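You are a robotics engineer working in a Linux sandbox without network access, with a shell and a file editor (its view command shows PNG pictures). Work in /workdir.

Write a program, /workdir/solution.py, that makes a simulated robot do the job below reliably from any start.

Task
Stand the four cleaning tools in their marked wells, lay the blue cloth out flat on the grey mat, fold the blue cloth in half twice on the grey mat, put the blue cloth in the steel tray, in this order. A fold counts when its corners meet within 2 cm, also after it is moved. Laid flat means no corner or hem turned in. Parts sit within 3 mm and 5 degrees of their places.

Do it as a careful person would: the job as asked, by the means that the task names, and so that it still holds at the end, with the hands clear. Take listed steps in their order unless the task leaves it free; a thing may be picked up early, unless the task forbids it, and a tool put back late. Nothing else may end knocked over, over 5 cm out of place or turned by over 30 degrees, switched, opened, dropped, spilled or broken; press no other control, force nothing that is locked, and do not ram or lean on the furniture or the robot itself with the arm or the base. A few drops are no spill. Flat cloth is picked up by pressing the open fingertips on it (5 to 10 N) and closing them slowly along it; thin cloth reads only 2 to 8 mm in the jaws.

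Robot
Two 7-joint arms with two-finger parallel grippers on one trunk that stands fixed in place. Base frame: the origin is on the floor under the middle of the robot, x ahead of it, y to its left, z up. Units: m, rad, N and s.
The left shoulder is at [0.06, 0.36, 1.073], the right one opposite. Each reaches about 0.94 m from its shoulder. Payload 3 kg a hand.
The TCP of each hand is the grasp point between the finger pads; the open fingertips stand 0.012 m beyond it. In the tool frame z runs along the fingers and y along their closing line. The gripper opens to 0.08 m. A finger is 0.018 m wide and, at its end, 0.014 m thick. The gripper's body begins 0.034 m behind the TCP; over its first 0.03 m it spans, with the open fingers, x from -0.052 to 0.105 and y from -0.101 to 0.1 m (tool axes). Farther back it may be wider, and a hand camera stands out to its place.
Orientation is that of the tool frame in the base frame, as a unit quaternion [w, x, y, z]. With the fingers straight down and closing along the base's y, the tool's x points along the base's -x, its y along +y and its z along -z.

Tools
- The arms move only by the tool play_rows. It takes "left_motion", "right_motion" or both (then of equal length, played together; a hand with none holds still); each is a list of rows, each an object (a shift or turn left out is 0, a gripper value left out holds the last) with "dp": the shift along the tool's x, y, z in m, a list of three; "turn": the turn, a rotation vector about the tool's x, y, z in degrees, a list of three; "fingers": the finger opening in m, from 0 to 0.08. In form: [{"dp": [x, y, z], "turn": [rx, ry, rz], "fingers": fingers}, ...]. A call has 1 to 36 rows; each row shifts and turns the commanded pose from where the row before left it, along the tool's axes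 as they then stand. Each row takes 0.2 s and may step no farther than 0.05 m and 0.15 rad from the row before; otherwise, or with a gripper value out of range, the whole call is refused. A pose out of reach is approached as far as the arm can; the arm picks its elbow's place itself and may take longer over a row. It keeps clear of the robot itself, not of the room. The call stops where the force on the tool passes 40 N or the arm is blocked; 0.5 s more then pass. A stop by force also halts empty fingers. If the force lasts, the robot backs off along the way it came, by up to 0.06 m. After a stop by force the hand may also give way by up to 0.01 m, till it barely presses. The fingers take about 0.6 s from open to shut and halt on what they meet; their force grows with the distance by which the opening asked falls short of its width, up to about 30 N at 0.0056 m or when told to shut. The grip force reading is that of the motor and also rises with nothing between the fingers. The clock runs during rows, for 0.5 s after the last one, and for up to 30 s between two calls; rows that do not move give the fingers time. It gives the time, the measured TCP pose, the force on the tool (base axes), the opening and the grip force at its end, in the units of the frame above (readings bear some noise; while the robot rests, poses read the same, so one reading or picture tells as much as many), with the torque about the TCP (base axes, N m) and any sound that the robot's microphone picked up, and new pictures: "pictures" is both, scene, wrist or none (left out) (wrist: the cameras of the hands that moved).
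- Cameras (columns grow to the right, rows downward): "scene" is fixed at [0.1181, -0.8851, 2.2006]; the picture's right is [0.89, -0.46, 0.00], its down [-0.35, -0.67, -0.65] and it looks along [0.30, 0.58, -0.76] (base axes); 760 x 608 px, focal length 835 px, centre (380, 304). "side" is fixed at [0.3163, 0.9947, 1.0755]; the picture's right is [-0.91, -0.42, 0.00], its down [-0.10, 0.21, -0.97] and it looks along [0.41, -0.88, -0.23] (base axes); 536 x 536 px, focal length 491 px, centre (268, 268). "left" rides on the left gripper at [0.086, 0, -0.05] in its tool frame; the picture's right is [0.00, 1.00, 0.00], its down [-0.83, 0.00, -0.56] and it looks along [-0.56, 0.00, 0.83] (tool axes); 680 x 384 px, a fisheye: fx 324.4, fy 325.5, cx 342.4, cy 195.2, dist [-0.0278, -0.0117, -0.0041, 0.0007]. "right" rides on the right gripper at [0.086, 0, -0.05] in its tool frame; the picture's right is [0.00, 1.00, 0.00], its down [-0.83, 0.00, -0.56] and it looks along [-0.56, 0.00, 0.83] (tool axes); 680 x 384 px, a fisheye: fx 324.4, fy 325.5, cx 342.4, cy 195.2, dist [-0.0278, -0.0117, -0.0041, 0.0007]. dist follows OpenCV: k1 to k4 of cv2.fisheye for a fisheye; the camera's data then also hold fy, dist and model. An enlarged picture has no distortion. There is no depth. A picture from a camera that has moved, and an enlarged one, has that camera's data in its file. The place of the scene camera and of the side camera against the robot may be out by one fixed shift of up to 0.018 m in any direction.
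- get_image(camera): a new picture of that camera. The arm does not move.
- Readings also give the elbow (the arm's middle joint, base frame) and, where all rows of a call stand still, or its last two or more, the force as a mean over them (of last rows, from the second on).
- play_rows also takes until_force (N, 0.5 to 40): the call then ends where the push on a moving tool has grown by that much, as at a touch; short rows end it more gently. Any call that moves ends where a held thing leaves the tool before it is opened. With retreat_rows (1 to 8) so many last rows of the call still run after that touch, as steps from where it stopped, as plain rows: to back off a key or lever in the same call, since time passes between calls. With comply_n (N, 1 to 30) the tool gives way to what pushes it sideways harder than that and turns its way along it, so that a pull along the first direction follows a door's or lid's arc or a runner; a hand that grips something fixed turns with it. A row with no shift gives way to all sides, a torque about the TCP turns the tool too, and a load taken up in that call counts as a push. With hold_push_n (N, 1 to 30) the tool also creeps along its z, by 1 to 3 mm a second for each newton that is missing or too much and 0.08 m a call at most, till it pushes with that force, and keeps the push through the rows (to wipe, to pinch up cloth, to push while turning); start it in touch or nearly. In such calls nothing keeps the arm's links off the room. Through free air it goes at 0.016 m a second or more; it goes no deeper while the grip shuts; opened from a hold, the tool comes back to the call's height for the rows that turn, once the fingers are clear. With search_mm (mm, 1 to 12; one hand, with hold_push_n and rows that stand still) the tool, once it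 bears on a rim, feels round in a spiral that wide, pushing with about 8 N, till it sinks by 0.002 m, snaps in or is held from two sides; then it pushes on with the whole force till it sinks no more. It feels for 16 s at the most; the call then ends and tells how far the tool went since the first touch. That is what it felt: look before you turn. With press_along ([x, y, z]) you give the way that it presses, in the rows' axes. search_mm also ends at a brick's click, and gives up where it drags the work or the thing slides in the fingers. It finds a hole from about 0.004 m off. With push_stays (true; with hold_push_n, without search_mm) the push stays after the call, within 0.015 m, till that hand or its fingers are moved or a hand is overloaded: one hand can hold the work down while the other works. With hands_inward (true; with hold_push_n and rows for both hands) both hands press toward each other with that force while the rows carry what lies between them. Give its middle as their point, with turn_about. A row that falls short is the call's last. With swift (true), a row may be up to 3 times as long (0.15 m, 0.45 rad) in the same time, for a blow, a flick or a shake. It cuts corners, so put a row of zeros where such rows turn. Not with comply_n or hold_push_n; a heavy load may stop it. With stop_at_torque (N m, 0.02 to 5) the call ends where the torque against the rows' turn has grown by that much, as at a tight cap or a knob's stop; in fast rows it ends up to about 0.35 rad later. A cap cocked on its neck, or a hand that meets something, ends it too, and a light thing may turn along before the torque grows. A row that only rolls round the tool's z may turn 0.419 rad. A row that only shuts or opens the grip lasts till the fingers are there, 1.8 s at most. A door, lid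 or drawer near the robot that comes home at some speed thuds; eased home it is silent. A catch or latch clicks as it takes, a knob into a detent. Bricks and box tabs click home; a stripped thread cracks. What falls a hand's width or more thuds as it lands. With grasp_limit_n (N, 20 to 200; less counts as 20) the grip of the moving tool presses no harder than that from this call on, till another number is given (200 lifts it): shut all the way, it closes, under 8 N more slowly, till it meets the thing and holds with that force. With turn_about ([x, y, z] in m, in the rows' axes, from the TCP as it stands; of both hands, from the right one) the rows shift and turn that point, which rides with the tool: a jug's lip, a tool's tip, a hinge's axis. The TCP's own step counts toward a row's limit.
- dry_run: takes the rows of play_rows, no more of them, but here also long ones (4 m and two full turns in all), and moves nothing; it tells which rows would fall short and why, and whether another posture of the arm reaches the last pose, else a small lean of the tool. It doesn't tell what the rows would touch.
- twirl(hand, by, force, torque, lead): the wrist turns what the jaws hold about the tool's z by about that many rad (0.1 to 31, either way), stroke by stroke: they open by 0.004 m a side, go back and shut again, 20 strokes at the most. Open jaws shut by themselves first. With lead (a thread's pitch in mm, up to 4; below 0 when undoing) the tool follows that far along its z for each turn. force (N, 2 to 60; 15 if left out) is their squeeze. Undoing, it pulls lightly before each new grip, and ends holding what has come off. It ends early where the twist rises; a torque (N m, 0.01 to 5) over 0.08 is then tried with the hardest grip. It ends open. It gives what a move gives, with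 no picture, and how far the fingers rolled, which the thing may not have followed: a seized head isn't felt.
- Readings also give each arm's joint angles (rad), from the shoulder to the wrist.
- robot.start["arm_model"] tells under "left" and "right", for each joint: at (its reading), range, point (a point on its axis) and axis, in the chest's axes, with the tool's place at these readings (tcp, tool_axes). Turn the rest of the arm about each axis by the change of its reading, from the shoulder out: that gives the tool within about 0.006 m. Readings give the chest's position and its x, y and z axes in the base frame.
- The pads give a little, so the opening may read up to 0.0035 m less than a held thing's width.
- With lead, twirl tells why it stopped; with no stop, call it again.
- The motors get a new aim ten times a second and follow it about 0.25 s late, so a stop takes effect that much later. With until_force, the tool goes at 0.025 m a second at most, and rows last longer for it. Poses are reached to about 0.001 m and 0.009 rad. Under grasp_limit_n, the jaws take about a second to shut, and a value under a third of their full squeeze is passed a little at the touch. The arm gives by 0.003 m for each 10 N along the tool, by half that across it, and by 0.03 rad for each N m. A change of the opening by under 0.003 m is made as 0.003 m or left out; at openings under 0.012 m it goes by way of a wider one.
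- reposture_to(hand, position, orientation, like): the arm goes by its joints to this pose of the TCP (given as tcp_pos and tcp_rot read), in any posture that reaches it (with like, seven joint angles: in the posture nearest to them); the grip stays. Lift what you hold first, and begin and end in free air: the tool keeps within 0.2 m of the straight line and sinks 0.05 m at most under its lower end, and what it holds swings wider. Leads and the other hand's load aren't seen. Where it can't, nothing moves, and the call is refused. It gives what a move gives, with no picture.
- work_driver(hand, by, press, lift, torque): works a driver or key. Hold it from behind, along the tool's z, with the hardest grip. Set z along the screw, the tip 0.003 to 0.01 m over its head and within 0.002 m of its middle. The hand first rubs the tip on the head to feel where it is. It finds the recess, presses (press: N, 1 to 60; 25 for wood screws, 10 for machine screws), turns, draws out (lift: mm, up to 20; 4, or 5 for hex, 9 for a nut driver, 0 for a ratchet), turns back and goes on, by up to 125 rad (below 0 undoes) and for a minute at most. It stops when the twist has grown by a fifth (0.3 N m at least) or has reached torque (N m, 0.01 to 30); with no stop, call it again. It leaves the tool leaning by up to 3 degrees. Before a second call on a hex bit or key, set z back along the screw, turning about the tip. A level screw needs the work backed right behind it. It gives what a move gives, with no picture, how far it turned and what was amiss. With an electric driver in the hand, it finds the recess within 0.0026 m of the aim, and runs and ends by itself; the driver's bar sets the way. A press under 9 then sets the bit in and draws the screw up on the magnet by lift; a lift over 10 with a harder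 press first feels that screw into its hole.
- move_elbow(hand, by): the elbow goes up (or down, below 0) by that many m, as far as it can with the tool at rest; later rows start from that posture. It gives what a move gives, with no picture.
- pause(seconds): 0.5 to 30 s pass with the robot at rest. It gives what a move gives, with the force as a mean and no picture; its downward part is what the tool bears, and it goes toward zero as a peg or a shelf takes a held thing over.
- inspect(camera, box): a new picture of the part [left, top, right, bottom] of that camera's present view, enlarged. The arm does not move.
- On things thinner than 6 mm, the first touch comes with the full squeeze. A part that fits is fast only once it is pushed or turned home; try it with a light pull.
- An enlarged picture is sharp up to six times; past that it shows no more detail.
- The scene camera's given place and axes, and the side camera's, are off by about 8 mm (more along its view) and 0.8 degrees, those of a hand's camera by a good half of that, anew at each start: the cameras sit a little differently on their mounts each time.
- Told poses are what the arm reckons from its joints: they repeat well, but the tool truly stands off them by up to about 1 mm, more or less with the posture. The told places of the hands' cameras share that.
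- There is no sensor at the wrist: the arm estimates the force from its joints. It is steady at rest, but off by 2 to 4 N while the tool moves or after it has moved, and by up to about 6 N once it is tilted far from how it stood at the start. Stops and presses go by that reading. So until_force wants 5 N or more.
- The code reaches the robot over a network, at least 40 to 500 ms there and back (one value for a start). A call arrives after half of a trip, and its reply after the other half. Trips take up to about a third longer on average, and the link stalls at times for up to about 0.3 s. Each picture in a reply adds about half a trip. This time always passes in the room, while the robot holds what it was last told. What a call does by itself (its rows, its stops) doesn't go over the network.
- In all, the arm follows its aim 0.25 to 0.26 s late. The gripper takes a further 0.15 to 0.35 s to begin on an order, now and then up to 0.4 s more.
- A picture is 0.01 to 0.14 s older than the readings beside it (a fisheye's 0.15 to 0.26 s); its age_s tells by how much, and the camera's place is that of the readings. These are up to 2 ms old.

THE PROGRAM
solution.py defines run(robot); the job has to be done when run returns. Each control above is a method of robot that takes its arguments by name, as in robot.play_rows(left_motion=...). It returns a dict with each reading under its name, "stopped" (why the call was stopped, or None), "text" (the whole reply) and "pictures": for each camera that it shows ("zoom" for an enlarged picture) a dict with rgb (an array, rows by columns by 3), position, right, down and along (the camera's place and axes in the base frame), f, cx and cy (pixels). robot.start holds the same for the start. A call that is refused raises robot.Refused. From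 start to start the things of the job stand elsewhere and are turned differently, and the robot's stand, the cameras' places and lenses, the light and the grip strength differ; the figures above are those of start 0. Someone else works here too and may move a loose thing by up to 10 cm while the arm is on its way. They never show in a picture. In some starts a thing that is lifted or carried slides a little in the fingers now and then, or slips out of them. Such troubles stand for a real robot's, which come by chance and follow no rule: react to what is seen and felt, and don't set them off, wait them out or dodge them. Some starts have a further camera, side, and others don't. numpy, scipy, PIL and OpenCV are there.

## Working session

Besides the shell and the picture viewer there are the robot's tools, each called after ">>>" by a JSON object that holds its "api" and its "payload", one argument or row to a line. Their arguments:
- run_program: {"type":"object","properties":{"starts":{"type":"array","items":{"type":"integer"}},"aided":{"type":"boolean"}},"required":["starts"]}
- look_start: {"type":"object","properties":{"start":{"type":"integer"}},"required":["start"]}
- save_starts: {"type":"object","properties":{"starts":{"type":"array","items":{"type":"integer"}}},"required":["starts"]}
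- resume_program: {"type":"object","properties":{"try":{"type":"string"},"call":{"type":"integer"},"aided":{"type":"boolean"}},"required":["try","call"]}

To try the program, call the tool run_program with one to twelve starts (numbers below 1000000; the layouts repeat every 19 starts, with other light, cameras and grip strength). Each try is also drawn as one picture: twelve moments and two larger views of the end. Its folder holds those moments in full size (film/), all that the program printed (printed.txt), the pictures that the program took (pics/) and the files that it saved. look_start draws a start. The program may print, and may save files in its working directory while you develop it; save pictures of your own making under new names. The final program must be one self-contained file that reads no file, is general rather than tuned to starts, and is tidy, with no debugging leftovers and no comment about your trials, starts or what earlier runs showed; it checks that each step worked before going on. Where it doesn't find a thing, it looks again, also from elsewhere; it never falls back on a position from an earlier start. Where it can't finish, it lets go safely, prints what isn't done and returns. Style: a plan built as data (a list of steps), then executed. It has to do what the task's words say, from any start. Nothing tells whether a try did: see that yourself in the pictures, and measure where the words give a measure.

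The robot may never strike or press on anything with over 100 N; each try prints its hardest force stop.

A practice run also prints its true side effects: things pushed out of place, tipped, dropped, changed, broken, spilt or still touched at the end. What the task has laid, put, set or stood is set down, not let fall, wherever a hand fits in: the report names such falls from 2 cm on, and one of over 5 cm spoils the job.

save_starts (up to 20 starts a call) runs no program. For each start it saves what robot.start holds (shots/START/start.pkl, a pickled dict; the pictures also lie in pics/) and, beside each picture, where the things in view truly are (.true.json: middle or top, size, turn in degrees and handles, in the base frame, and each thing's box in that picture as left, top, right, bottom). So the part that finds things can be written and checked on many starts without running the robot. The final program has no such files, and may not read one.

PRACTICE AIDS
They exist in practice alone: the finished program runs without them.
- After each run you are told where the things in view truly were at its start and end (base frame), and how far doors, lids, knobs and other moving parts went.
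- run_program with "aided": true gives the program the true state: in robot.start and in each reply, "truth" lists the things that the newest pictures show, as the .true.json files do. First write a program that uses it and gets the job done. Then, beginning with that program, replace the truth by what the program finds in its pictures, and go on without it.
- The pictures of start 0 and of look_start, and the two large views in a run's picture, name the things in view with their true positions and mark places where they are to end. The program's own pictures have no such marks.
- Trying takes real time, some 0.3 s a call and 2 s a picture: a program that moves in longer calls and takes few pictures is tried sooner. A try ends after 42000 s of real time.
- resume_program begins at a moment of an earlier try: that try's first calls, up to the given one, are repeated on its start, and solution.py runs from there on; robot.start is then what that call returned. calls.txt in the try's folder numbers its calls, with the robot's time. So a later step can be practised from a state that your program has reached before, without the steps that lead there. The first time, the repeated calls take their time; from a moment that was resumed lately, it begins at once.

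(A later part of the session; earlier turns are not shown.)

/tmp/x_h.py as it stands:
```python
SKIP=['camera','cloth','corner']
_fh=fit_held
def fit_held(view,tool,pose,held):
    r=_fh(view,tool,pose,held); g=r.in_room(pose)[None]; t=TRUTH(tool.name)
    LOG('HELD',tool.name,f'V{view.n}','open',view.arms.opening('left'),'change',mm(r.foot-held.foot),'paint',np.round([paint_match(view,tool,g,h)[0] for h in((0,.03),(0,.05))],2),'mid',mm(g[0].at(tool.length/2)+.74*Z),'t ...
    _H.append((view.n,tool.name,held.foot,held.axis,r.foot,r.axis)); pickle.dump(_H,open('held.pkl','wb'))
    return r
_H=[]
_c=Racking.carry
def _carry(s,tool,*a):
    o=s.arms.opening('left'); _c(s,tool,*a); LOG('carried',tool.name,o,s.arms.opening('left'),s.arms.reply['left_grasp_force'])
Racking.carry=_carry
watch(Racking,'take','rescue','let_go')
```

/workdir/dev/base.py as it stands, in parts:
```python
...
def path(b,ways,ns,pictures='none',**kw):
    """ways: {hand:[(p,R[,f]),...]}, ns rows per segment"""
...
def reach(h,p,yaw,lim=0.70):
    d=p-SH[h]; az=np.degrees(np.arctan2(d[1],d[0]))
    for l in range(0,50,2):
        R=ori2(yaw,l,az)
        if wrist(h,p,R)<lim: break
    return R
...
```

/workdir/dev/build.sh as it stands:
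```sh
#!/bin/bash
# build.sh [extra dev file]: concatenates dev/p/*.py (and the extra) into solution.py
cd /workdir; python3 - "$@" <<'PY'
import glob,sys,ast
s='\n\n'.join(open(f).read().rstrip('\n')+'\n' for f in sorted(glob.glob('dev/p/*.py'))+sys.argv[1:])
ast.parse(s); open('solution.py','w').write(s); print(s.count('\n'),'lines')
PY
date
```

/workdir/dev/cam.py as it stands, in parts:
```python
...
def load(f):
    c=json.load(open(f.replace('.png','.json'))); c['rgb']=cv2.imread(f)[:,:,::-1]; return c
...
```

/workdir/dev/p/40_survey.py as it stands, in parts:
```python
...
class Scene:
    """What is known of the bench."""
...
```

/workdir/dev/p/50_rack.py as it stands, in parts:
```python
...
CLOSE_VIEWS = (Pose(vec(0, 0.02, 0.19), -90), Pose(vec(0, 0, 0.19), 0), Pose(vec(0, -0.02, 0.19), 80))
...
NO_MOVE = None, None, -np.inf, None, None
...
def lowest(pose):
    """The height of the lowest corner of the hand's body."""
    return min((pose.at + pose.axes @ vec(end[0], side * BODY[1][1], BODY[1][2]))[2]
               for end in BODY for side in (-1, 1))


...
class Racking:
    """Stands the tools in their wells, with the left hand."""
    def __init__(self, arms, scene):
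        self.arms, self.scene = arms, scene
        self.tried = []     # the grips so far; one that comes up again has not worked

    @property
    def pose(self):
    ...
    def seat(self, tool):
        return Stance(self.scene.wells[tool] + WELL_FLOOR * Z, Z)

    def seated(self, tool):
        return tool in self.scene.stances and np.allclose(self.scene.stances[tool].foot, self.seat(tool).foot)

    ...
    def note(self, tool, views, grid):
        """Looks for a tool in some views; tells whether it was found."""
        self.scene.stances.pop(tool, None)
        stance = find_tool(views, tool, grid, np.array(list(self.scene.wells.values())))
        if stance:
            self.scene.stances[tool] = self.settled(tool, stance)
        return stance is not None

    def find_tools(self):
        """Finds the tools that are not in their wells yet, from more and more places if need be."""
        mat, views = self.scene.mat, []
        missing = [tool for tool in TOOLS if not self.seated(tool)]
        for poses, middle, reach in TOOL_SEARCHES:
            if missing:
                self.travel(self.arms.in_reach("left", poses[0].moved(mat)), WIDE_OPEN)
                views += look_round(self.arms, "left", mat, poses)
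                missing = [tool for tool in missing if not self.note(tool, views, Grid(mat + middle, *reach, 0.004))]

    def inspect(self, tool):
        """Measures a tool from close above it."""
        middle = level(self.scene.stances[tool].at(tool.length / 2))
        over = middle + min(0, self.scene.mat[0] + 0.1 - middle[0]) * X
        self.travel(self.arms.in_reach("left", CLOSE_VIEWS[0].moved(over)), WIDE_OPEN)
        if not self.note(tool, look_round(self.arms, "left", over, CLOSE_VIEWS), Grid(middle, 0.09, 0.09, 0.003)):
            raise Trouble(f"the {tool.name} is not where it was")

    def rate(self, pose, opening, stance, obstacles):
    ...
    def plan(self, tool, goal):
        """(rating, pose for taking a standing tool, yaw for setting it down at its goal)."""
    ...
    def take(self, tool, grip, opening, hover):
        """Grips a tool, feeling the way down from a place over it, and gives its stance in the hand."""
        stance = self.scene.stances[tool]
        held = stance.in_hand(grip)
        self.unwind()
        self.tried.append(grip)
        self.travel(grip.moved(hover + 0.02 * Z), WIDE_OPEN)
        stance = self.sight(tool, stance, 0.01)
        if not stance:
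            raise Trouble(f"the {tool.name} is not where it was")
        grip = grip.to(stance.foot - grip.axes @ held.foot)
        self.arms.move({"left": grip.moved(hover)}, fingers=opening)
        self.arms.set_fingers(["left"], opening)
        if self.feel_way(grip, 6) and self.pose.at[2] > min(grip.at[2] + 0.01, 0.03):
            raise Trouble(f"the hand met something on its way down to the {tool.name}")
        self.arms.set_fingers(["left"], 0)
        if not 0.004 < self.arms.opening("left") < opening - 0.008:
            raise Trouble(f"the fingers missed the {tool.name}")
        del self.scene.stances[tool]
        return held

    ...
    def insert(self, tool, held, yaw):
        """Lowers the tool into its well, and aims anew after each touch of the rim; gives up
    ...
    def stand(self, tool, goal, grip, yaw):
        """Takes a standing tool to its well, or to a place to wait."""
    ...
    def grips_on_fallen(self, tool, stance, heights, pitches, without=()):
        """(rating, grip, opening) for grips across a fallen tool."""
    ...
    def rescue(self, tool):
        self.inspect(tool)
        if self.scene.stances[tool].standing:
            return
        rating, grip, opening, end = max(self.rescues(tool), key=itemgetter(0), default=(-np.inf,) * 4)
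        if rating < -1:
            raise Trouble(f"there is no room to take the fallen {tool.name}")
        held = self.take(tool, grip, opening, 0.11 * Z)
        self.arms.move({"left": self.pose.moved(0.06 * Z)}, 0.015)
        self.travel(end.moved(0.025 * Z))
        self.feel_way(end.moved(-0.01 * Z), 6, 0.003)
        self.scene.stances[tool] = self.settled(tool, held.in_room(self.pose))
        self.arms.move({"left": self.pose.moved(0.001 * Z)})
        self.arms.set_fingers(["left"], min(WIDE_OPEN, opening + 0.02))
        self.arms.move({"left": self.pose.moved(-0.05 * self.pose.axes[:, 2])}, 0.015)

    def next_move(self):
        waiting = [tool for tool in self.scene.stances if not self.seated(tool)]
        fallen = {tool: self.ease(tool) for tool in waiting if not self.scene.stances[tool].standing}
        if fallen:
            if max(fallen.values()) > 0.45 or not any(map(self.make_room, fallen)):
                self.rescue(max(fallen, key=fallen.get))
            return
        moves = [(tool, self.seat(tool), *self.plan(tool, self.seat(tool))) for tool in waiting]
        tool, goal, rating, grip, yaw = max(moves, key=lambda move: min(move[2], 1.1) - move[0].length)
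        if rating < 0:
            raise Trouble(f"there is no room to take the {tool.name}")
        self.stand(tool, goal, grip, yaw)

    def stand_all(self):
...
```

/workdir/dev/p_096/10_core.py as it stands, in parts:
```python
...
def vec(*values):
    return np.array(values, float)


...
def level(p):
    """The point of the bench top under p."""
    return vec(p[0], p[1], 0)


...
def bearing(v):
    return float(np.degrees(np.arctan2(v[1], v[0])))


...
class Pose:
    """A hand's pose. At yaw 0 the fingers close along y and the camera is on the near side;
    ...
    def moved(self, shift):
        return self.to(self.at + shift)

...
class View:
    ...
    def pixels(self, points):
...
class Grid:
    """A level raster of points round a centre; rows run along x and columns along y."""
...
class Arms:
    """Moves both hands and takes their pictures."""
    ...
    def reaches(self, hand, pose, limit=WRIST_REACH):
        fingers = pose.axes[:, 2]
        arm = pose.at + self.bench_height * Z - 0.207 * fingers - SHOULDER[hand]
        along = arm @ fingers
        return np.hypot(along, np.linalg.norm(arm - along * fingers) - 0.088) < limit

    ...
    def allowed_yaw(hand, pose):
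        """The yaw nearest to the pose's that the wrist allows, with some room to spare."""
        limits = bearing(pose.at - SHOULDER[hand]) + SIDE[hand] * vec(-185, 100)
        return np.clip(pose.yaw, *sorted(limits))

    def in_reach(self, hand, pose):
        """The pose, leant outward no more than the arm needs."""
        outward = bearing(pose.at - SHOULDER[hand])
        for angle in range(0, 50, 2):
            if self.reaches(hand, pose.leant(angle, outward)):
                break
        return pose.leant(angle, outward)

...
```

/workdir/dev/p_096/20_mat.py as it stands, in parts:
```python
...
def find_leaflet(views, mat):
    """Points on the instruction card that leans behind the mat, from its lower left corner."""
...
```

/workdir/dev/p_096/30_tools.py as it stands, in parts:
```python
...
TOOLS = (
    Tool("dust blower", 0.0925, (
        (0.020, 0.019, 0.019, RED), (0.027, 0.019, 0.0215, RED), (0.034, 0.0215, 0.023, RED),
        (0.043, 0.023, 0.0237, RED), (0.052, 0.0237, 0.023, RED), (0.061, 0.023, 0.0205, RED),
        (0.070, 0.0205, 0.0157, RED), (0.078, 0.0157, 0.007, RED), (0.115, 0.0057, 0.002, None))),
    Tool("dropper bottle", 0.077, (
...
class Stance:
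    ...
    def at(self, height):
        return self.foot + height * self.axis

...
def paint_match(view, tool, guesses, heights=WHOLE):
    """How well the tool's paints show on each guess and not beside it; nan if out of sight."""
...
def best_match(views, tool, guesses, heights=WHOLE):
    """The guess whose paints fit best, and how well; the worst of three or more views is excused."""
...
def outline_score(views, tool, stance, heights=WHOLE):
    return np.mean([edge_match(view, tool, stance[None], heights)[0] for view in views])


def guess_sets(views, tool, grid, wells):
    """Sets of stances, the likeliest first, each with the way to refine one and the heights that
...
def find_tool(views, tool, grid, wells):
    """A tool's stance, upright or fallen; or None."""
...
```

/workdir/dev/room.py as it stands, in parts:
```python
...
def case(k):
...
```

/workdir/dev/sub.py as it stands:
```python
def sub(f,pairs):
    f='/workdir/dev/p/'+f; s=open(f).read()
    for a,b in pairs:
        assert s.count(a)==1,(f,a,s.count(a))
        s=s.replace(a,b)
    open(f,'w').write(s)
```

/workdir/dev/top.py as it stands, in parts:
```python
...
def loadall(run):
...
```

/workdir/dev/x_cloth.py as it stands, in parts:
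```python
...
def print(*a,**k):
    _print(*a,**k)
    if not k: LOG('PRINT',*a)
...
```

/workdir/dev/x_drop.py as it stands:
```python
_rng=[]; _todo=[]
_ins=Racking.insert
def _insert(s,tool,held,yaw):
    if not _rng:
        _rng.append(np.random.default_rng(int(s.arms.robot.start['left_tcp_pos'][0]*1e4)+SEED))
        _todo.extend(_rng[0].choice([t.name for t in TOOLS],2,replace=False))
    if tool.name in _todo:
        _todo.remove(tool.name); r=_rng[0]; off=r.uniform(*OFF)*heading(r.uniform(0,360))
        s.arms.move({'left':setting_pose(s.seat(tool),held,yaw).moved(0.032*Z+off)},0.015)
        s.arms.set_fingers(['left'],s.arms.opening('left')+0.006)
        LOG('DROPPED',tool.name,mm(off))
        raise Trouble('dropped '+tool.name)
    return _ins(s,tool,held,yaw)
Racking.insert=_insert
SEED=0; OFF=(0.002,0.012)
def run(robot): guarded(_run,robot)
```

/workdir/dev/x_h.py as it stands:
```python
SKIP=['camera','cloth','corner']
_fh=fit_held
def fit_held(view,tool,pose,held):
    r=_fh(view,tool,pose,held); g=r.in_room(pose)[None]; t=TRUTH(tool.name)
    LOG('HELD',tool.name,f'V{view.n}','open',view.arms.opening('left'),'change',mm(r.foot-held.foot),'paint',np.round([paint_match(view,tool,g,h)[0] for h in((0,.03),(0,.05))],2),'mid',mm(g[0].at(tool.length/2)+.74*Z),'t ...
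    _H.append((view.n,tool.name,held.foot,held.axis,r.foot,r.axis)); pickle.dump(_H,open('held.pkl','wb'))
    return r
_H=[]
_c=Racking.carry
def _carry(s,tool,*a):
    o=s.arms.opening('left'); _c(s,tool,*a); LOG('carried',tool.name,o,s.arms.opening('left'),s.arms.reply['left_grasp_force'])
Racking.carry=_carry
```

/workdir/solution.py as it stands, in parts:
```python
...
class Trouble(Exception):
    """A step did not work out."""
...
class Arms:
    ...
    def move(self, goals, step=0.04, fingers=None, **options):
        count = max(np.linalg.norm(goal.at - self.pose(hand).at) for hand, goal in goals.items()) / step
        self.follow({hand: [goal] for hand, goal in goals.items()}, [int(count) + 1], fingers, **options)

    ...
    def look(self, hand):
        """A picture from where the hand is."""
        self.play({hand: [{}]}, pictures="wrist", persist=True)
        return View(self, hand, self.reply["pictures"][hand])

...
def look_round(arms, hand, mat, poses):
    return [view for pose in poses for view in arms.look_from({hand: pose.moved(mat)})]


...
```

>>> {"api": "run_program", "payload": {
  "starts": [4,0,1,5,6,8,11,16],
  "aided": true
}}

```text
start 4: the program ran to its end; ended at 460 s after 240 calls; force stops 0; side effects: none; picture: runs/098_start4/film.png
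truly, at the start (base frame, m): dust blower middle [0.569, 0.405, 0.797], turned 84.0 degrees; dropper bottle middle [0.563, 0.329, 0.785], turned 33.0 degrees; swab tube middle [0.782, 0.365, 0.789], turned -86.0 degrees; lens brush middle [0.655, 0.413, 0.791], turned -71.0 degrees; blue cloth middle [0.621, -0.301, 0.746], its own corners [[0.561, -0.415, 0.741], [0.718, -0.443, 0.741], [0.607, -0.22, 0.749], [0.539, -0.152, 0.741]], 51% lying open; grey mat top [0.718, 0.065, 0.742], turned -90.0 degrees; steel tray top [0.863, -0.26, 0.744], turned -90.0 degrees; thumb nut middle [0.718, 0.598, 0.746], turned 90.0 degrees; thumb nut middle [0.788, 0.598, 0.746], turned 90.0 degrees
truly, at the end (base frame, m): dust blower middle [0.826, 0.296, 0.803], turned 11.0 degrees; dropper bottle middle [0.752, 0.295, 0.791], turned 46.0 degrees; swab tube middle [0.685, 0.295, 0.795], turned -70.0 degrees; lens brush middle [0.622, 0.296, 0.798], turned -147.0 degrees; blue cloth middle [0.621, -0.301, 0.746], its own corners [[0.561, -0.415, 0.741], [0.718, -0.443, 0.741], [0.607, -0.22, 0.749], [0.539, -0.152, 0.741]], 51% lying open; grey mat top [0.718, 0.065, 0.742], turned -90.0 degrees; steel tray top [0.863, -0.26, 0.744], turned -90.0 degrees; leaflet middle [1.024, 0.209, 0.873], turned -90.0 degrees; thumb nut middle [0.858, 0.598, 0.746], turned 90.0 degrees; thumb nut middle [0.788, 0.598, 0.746], turned 90.0 degrees; glass trap chamber middle [0.933, 0.598, 0.775], turned -90.0 degrees; thumb nut middle [0.718, 0.598, 0.746], turned 90.0 degrees; magnet coil middle [0.893, 0.698, 0.749], turned -90.0 degrees; cooling plate middle [0.743, 0.697, 0.745], turned -90.0 degrees
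Trouble: dropped dust blower
Trouble: dropped lens brush
The job is done.

start 0: the program ran to its end; ended at 279 s after 137 calls; force stops 0; side effects: none; picture: runs/098_start0/film.png
truly, at the start (base frame, m): dust blower middle [0.562, 0.526, 0.797], turned 94.0 degrees; dropper bottle middle [0.863, 0.533, 0.785], turned 16.0 degrees; swab tube middle [0.635, 0.5, 0.789], turned -106.0 degrees; lens brush middle [0.76, 0.489, 0.791], turned -67.0 degrees; blue cloth middle [0.635, -0.203, 0.746], its own corners [[0.568, -0.313, 0.741], [0.723, -0.351, 0.741], [0.626, -0.121, 0.749], [0.561, -0.05, 0.741]], 51% lying open; grey mat top [0.718, 0.165, 0.742], turned -90.0 degrees; steel tray top [0.863, -0.16, 0.744], turned -90.0 degrees
truly, at the end (base frame, m): dust blower middle [0.825, 0.395, 0.803], turned 26.0 degrees; dropper bottle middle [0.752, 0.395, 0.791], turned 158.0 degrees; swab tube middle [0.684, 0.395, 0.795], turned -106.0 degrees; lens brush middle [0.623, 0.395, 0.798], turned 23.0 degrees; blue cloth middle [0.635, -0.203, 0.746], its own corners [[0.568, -0.313, 0.741], [0.723, -0.351, 0.741], [0.626, -0.121, 0.749], [0.561, -0.05, 0.741]], 51% lying open; grey mat top [0.718, 0.165, 0.742], turned -90.0 degrees; steel tray top [0.863, -0.16, 0.744], turned -90.0 degrees; thumb nut middle [0.718, 0.698, 0.746], turned 90.0 degrees; thumb nut middle [0.788, 0.698, 0.746], turned 90.0 degrees; cooling plate middle [0.743, 0.797, 0.745], turned -90.0 degrees
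Trouble: dropped dust blower
Trouble: dropped dropper bottle
The job is done.

start 1: the program ran to its end; ended at 258 s after 129 calls; force stops 0; side effects: none; picture: runs/098_start1/film.png
truly, at the start (base frame, m): dust blower middle [0.792, 0.562, 0.797], turned 124.0 degrees; dropper bottle middle [0.695, 0.59, 0.785], turned -121.0 degrees; swab tube middle [0.73, 0.542, 0.789], turned -91.0 degrees; lens brush middle [0.694, 0.522, 0.791], turned -84.0 degrees; blue cloth middle [0.565, -0.153, 0.746], its own corners [[0.492, -0.26, 0.741], [0.644, -0.306, 0.741], [0.561, -0.072, 0.749], [0.501, 0.004, 0.741]], 51% lying open; grey mat top [0.668, 0.215, 0.742], turned -90.0 degrees; steel tray top [0.813, -0.11, 0.744], turned -90.0 degrees; steel tray middle [0.813, -0.11, 0.752], turned -90.0 degrees
truly, at the end (base frame, m): dust blower middle [0.776, 0.444, 0.803], turned 124.0 degrees; dropper bottle middle [0.702, 0.445, 0.791], turned -120.0 degrees; swab tube middle [0.634, 0.445, 0.795], turned -90.0 degrees; lens brush middle [0.571, 0.445, 0.798], turned -26.0 degrees; blue cloth middle [0.565, -0.153, 0.746], its own corners [[0.492, -0.26, 0.741], [0.644, -0.306, 0.741], [0.561, -0.072, 0.749], [0.501, 0.004, 0.741]], 51% lying open; grey mat top [0.668, 0.215, 0.742], turned -90.0 degrees; steel tray top [0.813, -0.11, 0.744], turned -90.0 degrees; thumb nut middle [0.668, 0.748, 0.746], turned 90.0 degrees; thumb nut middle [0.738, 0.748, 0.746], turned 90.0 degrees; thumb nut middle [0.808, 0.748, 0.746], turned 90.0 degrees; leaflet middle [0.982, 0.278, 0.873], turned -82.0 degrees; cooling plate middle [0.693, 0.847, 0.745], turned -90.0 degrees; glass trap chamber middle [0.883, 0.748, 0.775], turned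 -90.0 degrees
Trouble: dropped swab tube
Trouble: dropped lens brush
The job is done.

start 5: the program ran to its end; ended at 360 s after 169 calls; force stops 0; side effects: none; picture: runs/098_start5/film.png
truly, at the start (base frame, m): dust blower middle [0.397, 0.436, 0.797], turned -87.0 degrees; dropper bottle middle [0.774, 0.473, 0.785], turned 68.0 degrees; swab tube middle [0.562, 0.49, 0.789], turned -58.0 degrees; lens brush middle [0.464, 0.42, 0.791], turned -97.0 degrees; blue cloth middle [0.434, -0.216, 0.746], its own corners [[0.363, -0.328, 0.741], [0.521, -0.365, 0.741], [0.426, -0.135, 0.749], [0.362, -0.062, 0.741]], 51% lying open; grey mat top [0.568, 0.115, 0.742], turned -90.0 degrees; steel tray top [0.713, -0.21, 0.744], turned -90.0 degrees; steel tray middle [0.713, -0.21, 0.752], turned -90.0 degrees
truly, at the end (base frame, m): dust blower middle [0.675, 0.345, 0.803], turned -87.0 degrees; dropper bottle middle [0.602, 0.345, 0.791], turned -138.0 degrees; swab tube middle [0.535, 0.345, 0.795], turned -57.0 degrees; lens brush middle [0.471, 0.345, 0.798], turned -125.0 degrees; blue cloth middle [0.434, -0.216, 0.746], its own corners [[0.363, -0.328, 0.741], [0.521, -0.365, 0.741], [0.426, -0.135, 0.749], [0.362, -0.062, 0.741]], 51% lying open; grey mat top [0.568, 0.115, 0.742], turned -90.0 degrees; steel tray top [0.713, -0.21, 0.744], turned -90.0 degrees; leaflet middle [0.918, 0.24, 0.873], turned -92.0 degrees; glass trap chamber middle [0.783, 0.648, 0.775], turned -90.0 degrees
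Trouble: dropped dropper bottle
Trouble: dropped lens brush
The job is done.

start 6: the program ran to its end; ended at 568 s after 233 calls; force stops 0; side effects: none; picture: runs/098_start6/film.png
truly, at the start (base frame, m): dust blower middle [0.578, 0.46, 0.797], turned 70.0 degrees; dropper bottle middle [0.649, 0.495, 0.785], turned -121.0 degrees; swab tube middle [0.854, 0.47, 0.789], turned -86.0 degrees; lens brush middle [0.752, 0.453, 0.791], turned -117.0 degrees; blue cloth middle [0.628, -0.226, 0.746], its own corners [[0.56, -0.337, 0.741], [0.715, -0.374, 0.741], [0.619, -0.145, 0.749], [0.555, -0.073, 0.741]], 52% lying open; grey mat top [0.768, 0.115, 0.742], turned -90.0 degrees; steel tray top [0.913, -0.21, 0.744], turned -90.0 degrees; steel tray middle [0.913, -0.21, 0.752], turned -90.0 degrees
truly, at the end (base frame, m): dust blower middle [0.875, 0.345, 0.803], turned 85.0 degrees; dropper bottle middle [0.802, 0.345, 0.791], turned -61.0 degrees; swab tube middle [0.734, 0.345, 0.795], turned 10.0 degrees; lens brush middle [0.672, 0.345, 0.798], turned 25.0 degrees; blue cloth middle [0.628, -0.226, 0.746], its own corners [[0.56, -0.337, 0.741], [0.715, -0.374, 0.741], [0.619, -0.145, 0.749], [0.555, -0.073, 0.741]], 52% lying open; grey mat top [0.768, 0.115, 0.742], turned -90.0 degrees; steel tray top [0.913, -0.21, 0.744], turned -90.0 degrees; thumb nut middle [0.768, 0.648, 0.746], turned 90.0 degrees; thumb nut middle [0.838, 0.648, 0.746], turned 90.0 degrees; thumb nut middle [0.908, 0.648, 0.746], turned 90.0 degrees; leaflet middle [1.075, 0.167, 0.873], turned -90.0 degrees; cooling plate middle [0.793, 0.747, 0.745], turned -90.0 degrees; glass trap chamber middle [0.983, 0.648, 0.775], turned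 -90.0 degrees
Trouble: dropped swab tube
Trouble: stopped in row 8 (left hand): the held thing left the tool; the commanded pose is now the measured one
Trouble: dropped lens brush
The job is done.

start 8: the program ran to its end; ended at 190 s after 95 calls; force stops 0; side effects: none; picture: runs/098_start8/film.png
truly, at the start (base frame, m): dust blower middle [0.487, 0.431, 0.797], turned 128.0 degrees; dropper bottle middle [0.734, 0.407, 0.785], turned 43.0 degrees; swab tube middle [0.601, 0.435, 0.789], turned -103.0 degrees; lens brush middle [0.631, 0.381, 0.791], turned -92.0 degrees; blue cloth middle [0.497, -0.282, 0.746], its own corners [[0.449, -0.404, 0.741], [0.609, -0.413, 0.741], [0.475, -0.204, 0.749], [0.398, -0.144, 0.741]], 51% lying open; grey mat top [0.618, 0.065, 0.742], turned -90.0 degrees; steel tray top [0.763, -0.26, 0.744], turned -90.0 degrees; thumb nut middle [0.618, 0.598, 0.746], turned 90.0 degrees; steel tray middle [0.763, -0.26, 0.752], turned -90.0 degrees; thumb nut middle [0.688, 0.598, 0.746], turned 90.0 degrees; thumb nut middle [0.758, 0.598, 0.746], turned 90.0 degrees
truly, at the end (base frame, m): dust blower middle [0.725, 0.296, 0.803], turned 129.0 degrees; dropper bottle middle [0.652, 0.295, 0.791], turned 32.0 degrees; swab tube middle [0.584, 0.295, 0.795], turned -106.0 degrees; lens brush middle [0.521, 0.296, 0.797], turned -2.0 degrees; blue cloth middle [0.497, -0.282, 0.746], its own corners [[0.449, -0.404, 0.741], [0.609, -0.413, 0.741], [0.475, -0.204, 0.749], [0.398, -0.144, 0.741]], 51% lying open; grey mat top [0.618, 0.065, 0.742], turned -90.0 degrees; steel tray top [0.763, -0.26, 0.744], turned -90.0 degrees; leaflet middle [0.959, 0.195, 0.873], turned -91.0 degrees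; thumb nut middle [0.758, 0.598, 0.746], turned 90.0 degrees; thumb nut middle [0.688, 0.598, 0.746], turned 90.0 degrees; glass trap chamber middle [0.833, 0.598, 0.775], turned -90.0 degrees; thumb nut middle [0.618, 0.598, 0.746], turned 90.0 degrees; magnet coil middle [0.792, 0.698, 0.749], turned -90.0 degrees; cooling plate middle [0.643, 0.698, 0.745], turned -90.0 degrees
Trouble: dropped dropper bottle
Trouble: dropped swab tube
The job is done.

start 11: the program ran to its end; ended at 1281 s after 545 calls; force stops 0; side effects: none; picture: runs/098_start11/film.png
truly, at the start (base frame, m): dust blower middle [0.499, 0.408, 0.797], turned 115.0 degrees; dropper bottle middle [0.567, 0.418, 0.785], turned 75.0 degrees; swab tube middle [0.844, 0.401, 0.789], turned -60.0 degrees; lens brush middle [0.719, 0.486, 0.791], turned -106.0 degrees; blue cloth middle [0.551, -0.213, 0.746], its own corners [[0.476, -0.318, 0.741], [0.627, -0.367, 0.741], [0.552, -0.127, 0.746], [0.489, -0.054, 0.743]], 51% lying open; grey mat top [0.668, 0.115, 0.742], turned -90.0 degrees; steel tray top [0.813, -0.21, 0.744], turned -90.0 degrees; steel tray middle [0.813, -0.21, 0.752], turned -90.0 degrees; thumb nut middle [0.668, 0.648, 0.746], turned 90.0 degrees; thumb nut middle [0.738, 0.648, 0.746], turned 90.0 degrees
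truly, at the end (base frame, m): dust blower middle [0.499, 0.408, 0.797], turned 115.0 degrees; dropper bottle middle [0.702, 0.345, 0.791], turned -120.0 degrees; swab tube middle [0.852, 0.005, 0.753], turned 19.0 degrees; lens brush middle [0.719, 0.486, 0.791], turned -106.0 degrees; blue cloth middle [0.551, -0.213, 0.746], its own corners [[0.476, -0.318, 0.741], [0.627, -0.367, 0.741], [0.552, -0.127, 0.746], [0.489, -0.054, 0.743]], 51% lying open; grey mat top [0.668, 0.115, 0.742], turned -90.0 degrees; steel tray top [0.813, -0.21, 0.744], turned -90.0 degrees; steel tray middle [0.813, -0.21, 0.752], turned -90.0 degrees; leaflet middle [0.985, 0.222, 0.873], turned -93.0 degrees
Trouble: dropped swab tube
Trouble: there is no room to take the fallen swab tube
Trouble: there is no room to take the fallen swab tube
Trouble: there is no room to take the fallen swab tube
Trouble: there is no room to take the fallen swab tube
Trouble: there is no room to take the fallen swab tube
Trouble: there is no room to take the fallen swab tube
Trouble: there is no room to take the fallen swab tube
Trouble: there is no room to take the fallen swab tube
Trouble: there is no room to take the fallen swab tube
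Trouble: there is no room to take the fallen swab tube
Trouble: there is no room to take the fallen swab tube
Trouble: there is no room to take the fallen swab tube
Trouble: there is no room to take the fallen swab tube
Trouble: there is no room to take the fallen swab tube
Trouble: there is no room to take the fallen swab tube
Not done: stand the four tools in their wells

start 16: the program ran to its end; ended at 733 s after 335 calls; force stops 0; side effects: none; picture: runs/098_start16/film.png
truly, at the start (base frame, m): dust blower middle [0.798, 0.401, 0.797], turned -98.0 degrees; dropper bottle middle [0.575, 0.422, 0.785], turned -39.0 degrees; swab tube middle [0.715, 0.407, 0.789], turned -115.0 degrees; lens brush middle [0.655, 0.399, 0.791], turned -92.0 degrees; blue cloth middle [0.564, -0.316, 0.746], its own corners [[0.494, -0.427, 0.741], [0.649, -0.465, 0.741], [0.557, -0.234, 0.748], [0.493, -0.161, 0.741]], 51% lying open; grey mat top [0.668, 0.065, 0.742], turned -90.0 degrees; steel tray top [0.813, -0.26, 0.744], turned -90.0 degrees; steel tray middle [0.813, -0.26, 0.752], turned -90.0 degrees
truly, at the end (base frame, m): dust blower middle [0.876, 0.241, 0.764], turned 134.0 degrees; dropper bottle middle [0.702, 0.296, 0.791], turned -39.0 degrees; swab tube middle [0.634, 0.295, 0.795], turned -100.0 degrees; lens brush middle [0.572, 0.295, 0.798], turned 151.0 degrees; blue cloth middle [0.564, -0.316, 0.746], its own corners [[0.494, -0.427, 0.741], [0.649, -0.465, 0.741], [0.557, -0.234, 0.748], [0.493, -0.161, 0.741]], 51% lying open; grey mat top [0.668, 0.065, 0.742], turned -90.0 degrees; steel tray top [0.813, -0.26, 0.744], turned -90.0 degrees; leaflet middle [1.01, 0.239, 0.873], turned -92.0 degrees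; glass trap chamber middle [0.883, 0.598, 0.775], turned -90.0 degrees; thumb nut middle [0.808, 0.598, 0.746], turned 90.0 degrees; thumb nut middle [0.738, 0.598, 0.746], turned 90.0 degrees; thumb nut middle [0.668, 0.598, 0.746], turned 90.0 degrees
Trouble: dropped lens brush
Trouble: dropped dust blower
Trouble: the dust blower is not where it was
Trouble: the dust blower is not where it was
Trouble: the dust blower is not where it was
Trouble: the fingers missed the dust blower
Trouble: the dust blower is not where it was
Trouble: the fingers missed the dust blower
Trouble: the dust blower is not where it was
Trouble: the fingers missed the dust blower
Trouble: the dust blower is not where it was
Trouble: the fingers missed the dust blower
Trouble: the fingers missed the dust blower
Trouble: the fingers missed the dust blower
Trouble: the fingers missed the dust blower
Trouble: the dust blower is not where it was
Not done: stand the four tools in their wells
```

```bash
cd /workdir; grep -E "note|DROPPED|make_room" runs/098_start11/log.txt | sed -n 5,14p | cut -c1-170; echo; sed -n '/DROPPED dust/,$p' runs/098_start16/log.txt | grep -E "note|take|sight|AT" | head -24 | cut -c1-215
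```

```text
[48 90s] DROPPED swab tube [7.1, 2.4, 0.0]
[57 105s] note dust blower 3 ([499.5, 408.8, 797.5], 0, False) true ([499.0, 408.0, 797.0], 0)
[57 105s] note swab tube 3 False true ([852.0, 5.0, 753.0], 88)
[57 105s] note lens brush 3 ([720.3, 487.6, 791.5], 0, False) true ([719.0, 486.0, 791.0], 0)
[64 118s] note swab tube 6 False true ([852.0, 5.0, 753.0], 88)
[75 146s] note swab tube 11 ([853.6, 4.8, 753.2], 84, False) true ([852.0, 5.0, 753.0], 88)
[75 146s] make_room (swab tube) -> False  | true [0.852, 0.005, 0.753] tilt 88
[82 168s] note swab tube 3 ([852.7, 5.8, 754.2], 87, False) true ([852.0, 5.0, 753.0], 88)
[90 183s] note dust blower 3 ([499.1, 409.0, 797.5], 0, False) true ([499.0, 408.0, 797.0], 0)
[90 183s] note swab tube 3 False true ([852.0, 5.0, 753.0], 88)

[150 279s] note dust blower 3 ([880.9, 242.4, 797.5], 0, False) true ([876.0, 241.0, 764.0], 90)
[152 290s] sight (dust blower, S([0.8809 0.2424 0.    ] [0. 0. 1.]), 0.0100) -> None  | true [0.876, 0.241, 0.764] tilt 90
[152 290s] take (., dust blower, P([0.8809 0.2424 0.0925] y0 t[  0. -12.]), 0.0268, [0.   0.   0.05]) TROUBLE the dust blower is not where it was
[161 304s] note dust blower 3 ([880.8, 242.3, 797.5], 0, False) true ([876.0, 241.0, 764.0], 90)
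[163 317s] sight (dust blower, S([0.8808 0.2423 0.    ] [0. 0. 1.]), 0.0100) -> None  | true [0.876, 0.241, 0.764] tilt 90
[163 317s] take (., dust blower, P([0.8808 0.2423 0.0925] y-15 t[ -3.1 -11.6]), 0.0268, [0.   0.   0.05]) TROUBLE the dust blower is not where it was
[174 338s] note dust blower 3 ([881.0, 242.6, 797.5], 0, False) true ([876.0, 241.0, 764.0], 90)
[176 353s] sight (dust blower, S([0.881  0.2426 0.    ] [0. 0. 1.]), 0.0100) -> None  | true [0.876, 0.241, 0.764] tilt 90
[176 353s] take (., dust blower, P([0.881  0.2426 0.0925] y15 t[  3.1 -11.6]), 0.0268, [0.   0.   0.05]) TROUBLE the dust blower is not where it was
[185 368s] note dust blower 3 ([880.8, 241.4, 797.5], 0, False) true ([876.0, 241.0, 764.0], 90)
[187 381s] sight (dust blower, S([0.8808 0.2414 0.    ] [0. 0. 1.]), 0.0100) -> S([0.8749 0.2405 0.    ] [0. 0. 1.])  | true [0.876, 0.241, 0.764] tilt 90
[191 387s] take (., dust blower, P([0.8808 0.2414 0.0925] y-30 t[ -6.  -10.4]), 0.0268, [0.   0.   0.05]) TROUBLE the fingers missed the dust blower
[200 403s] note dust blower 3 ([880.8, 243.9, 797.5], 0, False) true ([876.0, 241.0, 764.0], 90)
[204 421s] sight (dust blower, S([0.8808 0.2439 0.    ] [0. 0. 1.]), 0.0100) -> None  | true [0.876, 0.241, 0.764] tilt 90
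[204 421s] take (., dust blower, P([0.8808 0.2439 0.0925] y30 t[  9.  -15.6]), 0.0268, [0.   0.   0.05]) TROUBLE the dust blower is not where it was
[213 435s] note dust blower 3 ([881.4, 242.4, 797.5], 0, False) true ([876.0, 241.0, 764.0], 90)
[215 446s] sight (dust blower, S([0.8814 0.2424 0.    ] [0. 0. 1.]), 0.0100) -> S([0.8787 0.236  0.    ] [0. 0. 1.])  | true [0.876, 0.241, 0.764] tilt 90
[219 452s] take (., dust blower, P([0.8814 0.2424 0.0925] y-45 t[-12.7 -12.7]), 0.0268, [0.   0.   0.05]) TROUBLE the fingers missed the dust blower
[228 469s] note dust blower 3 ([880.7, 242.4, 797.5], 0, False) true ([876.0, 241.0, 764.0], 90)
[230 485s] sight (dust blower, S([0.8807 0.2424 0.    ] [0. 0. 1.]), 0.0100) -> None  | true [0.876, 0.241, 0.764] tilt 90
[230 485s] take (., dust blower, P([0.8807 0.2424 0.0925] y-180 t[  0. -12.]), 0.0268, [0.   0.   0.05]) TROUBLE the dust blower is not where it was
[241 511s] note dust blower 3 ([881.1, 242.0, 797.5], 0, False) true ([876.0, 241.0, 764.0], 90)
[243 521s] sight (dust blower, S([0.8811 0.242  0.    ] [0. 0. 1.]), 0.0100) -> S([0.8763 0.2409 0.    ] [0. 0. 1.])  | true [0.876, 0.241, 0.764] tilt 90
[247 527s] take (., dust blower, P([0.8811 0.242  0.0925] y0 t[  0. -24.]), 0.0268, [0.   0.   0.05]) TROUBLE the fingers missed the dust blower
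```

```bash
cd /workdir; dev/build.sh >/dev/null; cat > /tmp/a.py <<'E'
import sys; sys.path.insert(0,'/workdir/dev')
from top import *
import off
run='098_start16'; V=loadall(run); ks=sorted(V); mat=vec(.668,.065,0); wells=np.array([mat+vec(x,0.23,0) for x in(0.1075,0.0335,-0.034,-0.0955)])
vs=[V[k][0] for k in ks if k<=150][-3:]; tool=TOOLS[0]
for rank,(g,fit,h) in enumerate(guess_sets(vs,tool,Grid(mat+vec(.05,.33,0),.3,.18,.004),wells)):
    st,sc=best_match(vs,tool,g,h); clear=[v for v in vs if paint_match(v,tool,st[None],h)[0]>.25]
    if not clear: continue
    st=fit(clear,tool,st,h); print(rank,st.at(.0575).round(3),st.axis.round(2),round(sc,2),round(best_match(vs,tool,st[None],h)[1],2),round(outline_score(clear,tool,st,h),2),len(clear))
cv2.imwrite('/workdir/dev/o.jpg',np.hstack([cv2.resize(v.rgb[...,::-1][max(0,int(p[1])-50):int(p[1])+50,int(p[0])-50:int(p[0])+50],(300,300)) for v in vs for p in [v.pixels(vec(.876,.241,.024))]]))
run='098_start11'; V=loadall(run); ks=sorted(V); mat=vec(.668,.115,0)
sc=Scene(mat=mat); sc.leaflet=find_leaflet([V[k][0] for k in ks[1:6]],mat); print(sc.leaflet.min(0),sc.leaflet.max(0))
for t,w in zip(TOOLS,(0.1075,0.0335,-0.034,-0.0955)): sc.wells[t]=mat+vec(w,.23,0)
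class Rb: start=pickle.load(open('/workdir/shots/0/start.pkl','rb'))
R=Racking(Arms(Rb),sc); t=TOOLS[2]; vs=[V[k][0] for k in ks if k<=82][-3:]
st=find_tool(vs,t,Grid(vec(.852,.005,0),.09,.09,.003),np.array(list(sc.wells.values()))); print(st); sc.stances[t]=st
for r,g,o in sorted(R.grips_on_fallen(t,st,(t.grip,.045,.03,.012),(0,17,-14,-28,-42)),key=lambda x:-x[0])[:4]: print(round(r,2),g)
g=R.arms.in_reach('left',Pose(level(st.at(.03))+.018*Z,bearing(st.axis))); print(g,lowest(g),[R.arms.reaches('left',g.moved(h*Z)) for h in(0,.06)],R.arms.allowed_yaw('left',g))
E
head -8 dev/off.py; python3 /tmp/a.py
```

```text
import glob,pickle,sys,numpy as np,cv2
np.set_printoptions(precision=4,suppress=True,linewidth=170)
for _f in sorted(glob.glob('/workdir/dev/p/*.py')): exec(compile(open(_f).read(),_f,'exec'))
class FR:
    def __init__(s,start): s.start=start
def mkview(a,hand,pic,axes):
    v=View.__new__(View); v.arms,v.hand,v.picture,v.tool_axes=a,hand,pic,axes; v.rgb=np.asarray(pic['rgb'],np.float32); return v
def load029(s):
0 [0.881 0.242 0.058] [0. 0. 1.] 0.87 0.87 0.25 2
1 [0.875 0.241 0.026] [ 0.98 -0.19 -0.12] 0.64 0.72 0.37 2
2 [0.836 0.245 0.037] [-0.92  0.05  0.39] 0.74 0.8 0.36 2
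3 [0.873 0.243 0.033] [ 0.93 -0.25 -0.25] 0.63 0.7 0.35 2
[ 0.8797 -0.039   0.    ] [1.0517 0.39   0.26  ]
Stance(foot=array([0.873 , 0.0502, 0.0123]), axis=array([-0.4117, -0.9105,  0.038 ]))
-inf Pose(at=array([ 0.8359, -0.0317,  0.018 ]), yaw=-474.3276475491695, tilt=array([-15.3225, -30.3516,   0.    ]))
-inf Pose(at=array([ 0.8359, -0.0317,  0.018 ]), yaw=-474.3276475491695, tilt=array([-31.7143, -25.1338,   0.    ]))
-inf Pose(at=array([ 0.8359, -0.0317,  0.018 ]), yaw=-474.3276475491695, tilt=array([ -3.4669, -37.9044,   0.    ]))
-inf Pose(at=array([ 0.8359, -0.0317,  0.018 ]), yaw=-474.3276475491695, tilt=array([  6.586 , -49.0279,   0.    ]))
Pose(at=array([0.8606, 0.0229, 0.018 ]), yaw=-114.32764754916953, tilt=array([-13.193, -31.336,   0.   ])) -0.01103091555548225 [np.True_, np.True_] -114.32764754916953[ WARN:0@6.265] global loadsave.cpp:1063 imwrite_ Unsupported depth image for selected encoder is fallbacked to CV_8U.
```

View /workdir/dev/o.jpg

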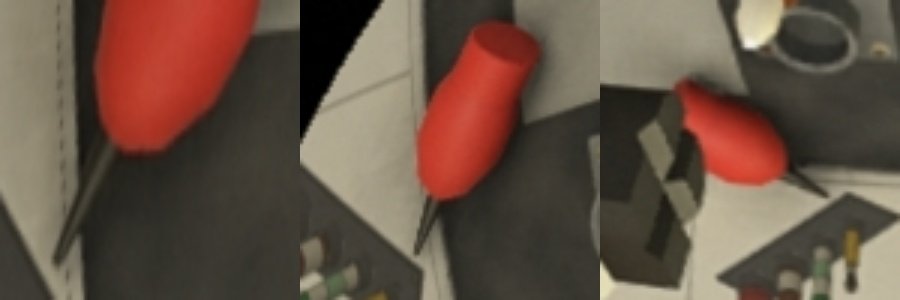

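```bash
cd /workdir; python3 - <<'E'
import sys; sys.path.insert(0,'dev')
from sub import sub
sub('50_rack.py',[
('''        self.tried = []     # the grips so far; one that comes up again has not worked
''','''        self.tried = []     # the grips so far; one that comes up again has not worked
        self.handled = set()
'''),
('''        self.scene.stances.pop(tool, None)
        stance = find_tool(''','''        stance = find_tool('''),
('''        """Finds the tools that are not in their wells yet, from more and more places if need be."""
        mat, views = self.scene.mat, []
        missing = [tool for tool in TOOLS if not self.seated(tool)]
''','''        """Finds the tools that are not in their wells yet, from more and more places if need be.
        One that has given trouble before gets a closer look."""
        mat, views = self.scene.mat, []
        missing = [tool for tool in TOOLS if not self.seated(tool)]
        self.scene.stances = {tool: self.seat(tool) for tool in TOOLS if tool not in missing}
'''),
('''*reach, 0.004))]

    def inspect(self, tool):
        """Measures a tool from close above it."""
''','''*reach, 0.004))]
        for tool, stance in list(self.scene.stances.items()):
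            if tool in self.handled and stance.standing and not self.seated(tool):
                self.inspect(tool)

    def inspect(self, tool):
        """Measures a tool from close above it; tells whether it was found there."""
'''),
('''        if not self.note(tool, look_round(self.arms, "left", over, CLOSE_VIEWS), Grid(middle, 0.09, 0.09, 0.003)):
            raise Trouble(f"the {tool.name} is not where it was")
''','''        return self.note(tool, look_round(self.arms, "left", over, CLOSE_VIEWS), Grid(middle, 0.09, 0.09, 0.003))
'''),
('''        self.tried.append(grip)
''','''        self.tried.append(grip)
        self.handled.add(tool)
'''),
('''        self.inspect(tool)
        if self.scene.stances[tool].standing:
''','''        if not self.inspect(tool):
            raise Trouble(f"the {tool.name} is not where it was")
        if self.scene.stances[tool].standing:
'''),
('''        if fallen:
            if max(fallen.values()) > 0.45 or not any(map(self.make_room, fallen)):
                self.rescue(max(fallen, key=fallen.get))
            return
        moves = [(tool, self.seat(tool), *self.plan(tool, self.seat(tool))) for tool in waiting]
        tool, goal, rating, grip, yaw = max(moves, key=lambda move: min(move[2], 1.1) - move[0].length)
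        if rating < 0:
            raise Trouble(f"there is no room to take the {tool.name}")
        self.stand(tool, goal, grip, yaw)
''','''        if fallen and max(fallen.values()) < 0.45 and any(map(self.make_room, fallen)):
            return
        moves = [(tool, self.seat(tool), *self.plan(tool, self.seat(tool))) for tool in waiting if tool not in fallen]
        tool, goal, rating, grip, yaw = max(moves, key=lambda move: min(move[2], 1.1) - move[0].length, default=NO_MOVE)
        if fallen and (rating < 0 or max(fallen.values()) > -1):
            self.rescue(max(fallen, key=fallen.get))
        elif rating < 0:
            raise Trouble(f"there is no room to take the {tool.name}")
        else:
            self.stand(tool, goal, grip, yaw)
'''),
])
E
dev/build.sh; awk 'length>120' solution.py; python3 dev/smoke.py; python3 - <<'E'
import sys; sys.path.insert(0,'/workdir/dev')
from room import *
print(*case(2))
E
dev/build.sh dev/x_log.py dev/x_cloth.py dev/x_h.py dev/x_drop.py dev/x_stop.py; grep -n "DROPPED dust" runs/098_start16/log.txt; sed -n 140,146p runs/098_start16/calls.txt;  grep -h make_room runs/098_*/log.txt | grep True | cut -c1-100
```

```text
1769 lines
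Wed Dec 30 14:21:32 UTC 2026
The job is done.
104 calls 196 s
2 dropper bottle 1 [0.718, 0.065] [0.0, 0.29] 39 -1.46 1.26 [('swab ', [0.0, -0.13])] 3.1
1948 lines
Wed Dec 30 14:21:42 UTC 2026
68:[141 263s] DROPPED dust blower [-0.8, 2.8, 0.0]
140 261.9 s play_rows
141 263.1 s play_rows
142 264.2 s play_rows
143 265.1 s play_rows
144 269.5 s play_rows
145 270.3 s play_rows
146 271.0 s play_rows
[140 276s] make_room (lens brush) -> True  | true [0.679, 0.333, 0.754] tilt 90
[153 300s] make_room (lens brush) -> True  | true [0.679, 0.333, 0.754] tilt 90
[74 164s] make_room (swab tube) -> True  | true [0.688, 0.379, 0.757] tilt 90
[87 196s] make_room (swab tube) -> True  | true [0.688, 0.379, 0.757] tilt 90
```

```bash
cd /workdir; dev/build.sh dev/x_log.py dev/x_cloth.py dev/x_h.py dev/x_stop.py
```

```text
1930 lines
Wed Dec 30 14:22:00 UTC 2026
```

>>> {"api": "resume_program", "payload": {
  "try": "098_start16",
  "call": 143,
  "aided": true
}}

```text
start 16: the program ran to its end; ended at 345 s after 42 calls; force stops 0; side effects: none; picture: runs/099_start16/film.png
truly, at the start (base frame, m): dust blower middle [0.798, 0.401, 0.797], turned -98.0 degrees; dropper bottle middle [0.575, 0.422, 0.785], turned -39.0 degrees; swab tube middle [0.715, 0.407, 0.789], turned -115.0 degrees; lens brush middle [0.655, 0.399, 0.791], turned -92.0 degrees; blue cloth middle [0.564, -0.316, 0.746], its own corners [[0.494, -0.427, 0.741], [0.649, -0.465, 0.741], [0.557, -0.234, 0.748], [0.493, -0.161, 0.741]], 51% lying open; grey mat top [0.668, 0.065, 0.742], turned -90.0 degrees; steel tray top [0.813, -0.26, 0.744], turned -90.0 degrees; steel tray middle [0.813, -0.26, 0.752], turned -90.0 degrees
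truly, at the end (base frame, m): dust blower middle [0.876, 0.241, 0.764], turned 134.0 degrees; dropper bottle middle [0.702, 0.296, 0.791], turned -39.0 degrees; swab tube middle [0.634, 0.295, 0.795], turned -100.0 degrees; lens brush middle [0.572, 0.295, 0.798], turned 151.0 degrees; blue cloth middle [0.564, -0.316, 0.746], its own corners [[0.494, -0.427, 0.741], [0.649, -0.465, 0.741], [0.557, -0.234, 0.748], [0.493, -0.161, 0.741]], 51% lying open; grey mat top [0.668, 0.065, 0.742], turned -90.0 degrees; steel tray top [0.813, -0.26, 0.744], turned -90.0 degrees; leaflet middle [1.01, 0.239, 0.873], turned -92.0 degrees; thumb nut middle [0.668, 0.598, 0.746], turned 90.0 degrees
Trouble: the well of the dropper bottle is not to be seen
Trouble: the well of the dropper bottle is not to be seen
Trouble: the well of the dropper bottle is not to be seen
Not done: find the mat and the wells
Not done: stand the four tools in their wells
END gap 341.7
```

```bash
cd /workdir; cat > dev/x_wells.py <<'E'
_fw=find_well
def find_well(views,tool,centre,reach,step,*a):
    if reach[0]<.1: return _fw(views,tool,centre,reach,step,*a)
    return level(centre)+vec(dict(zip(TOOLS,(0.1075,0.0335,-0.034,-0.0955)))[tool],-0.03,0),1
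E
dev/build.sh dev/x_log.py dev/x_cloth.py dev/x_h.py dev/x_stop.py dev/x_wells.py
```

```text
1936 lines
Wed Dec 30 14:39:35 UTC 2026
```

>>> {"api": "resume_program", "payload": {
  "try": "098_start16",
  "call": 143,
  "aided": true
}}

```text
start 16: the program ran to its end; ended at 485 s after 96 calls; force stops 0; side effects: none; picture: runs/100_start16/film.png
truly, at the start (base frame, m): dust blower middle [0.798, 0.401, 0.797], turned -98.0 degrees; dropper bottle middle [0.575, 0.422, 0.785], turned -39.0 degrees; swab tube middle [0.715, 0.407, 0.789], turned -115.0 degrees; lens brush middle [0.655, 0.399, 0.791], turned -92.0 degrees; blue cloth middle [0.564, -0.316, 0.746], its own corners [[0.494, -0.427, 0.741], [0.649, -0.465, 0.741], [0.557, -0.234, 0.748], [0.493, -0.161, 0.741]], 51% lying open; grey mat top [0.668, 0.065, 0.742], turned -90.0 degrees; steel tray top [0.813, -0.26, 0.744], turned -90.0 degrees; steel tray middle [0.813, -0.26, 0.752], turned -90.0 degrees
truly, at the end (base frame, m): dust blower middle [0.775, 0.296, 0.803], turned 16.0 degrees; dropper bottle middle [0.702, 0.296, 0.791], turned -39.0 degrees; swab tube middle [0.634, 0.295, 0.795], turned -100.0 degrees; lens brush middle [0.572, 0.295, 0.798], turned 151.0 degrees; blue cloth middle [0.564, -0.316, 0.746], its own corners [[0.494, -0.427, 0.741], [0.649, -0.465, 0.741], [0.557, -0.234, 0.748], [0.493, -0.161, 0.741]], 51% lying open; grey mat top [0.668, 0.065, 0.742], turned -90.0 degrees; steel tray top [0.813, -0.26, 0.744], turned -90.0 degrees; leaflet middle [1.01, 0.239, 0.873], turned -92.0 degrees; thumb nut middle [0.808, 0.598, 0.746], turned 90.0 degrees; thumb nut middle [0.738, 0.598, 0.746], turned 90.0 degrees; glass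 trap chamber middle [0.883, 0.598, 0.775], turned -90.0 degrees; thumb nut middle [0.668, 0.598, 0.746], turned 90.0 degrees; magnet coil middle [0.843, 0.698, 0.749], turned -90.0 degrees; cooling plate middle [0.693, 0.697, 0.745], turned -90.0 degrees
Trouble: the dust blower is not where it was
The job is done.
END gap 341.7
```

```bash
cd /workdir; dev/build.sh; python3 dev/smoke.py; awk 'length>120' solution.py | wc -l; cp solution.py dev/final_101.py; rm -rf dev/p_101; cp -r dev/p dev/p_101
```

```text
1769 lines
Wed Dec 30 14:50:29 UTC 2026
The job is done.
104 calls 196 s
0
```

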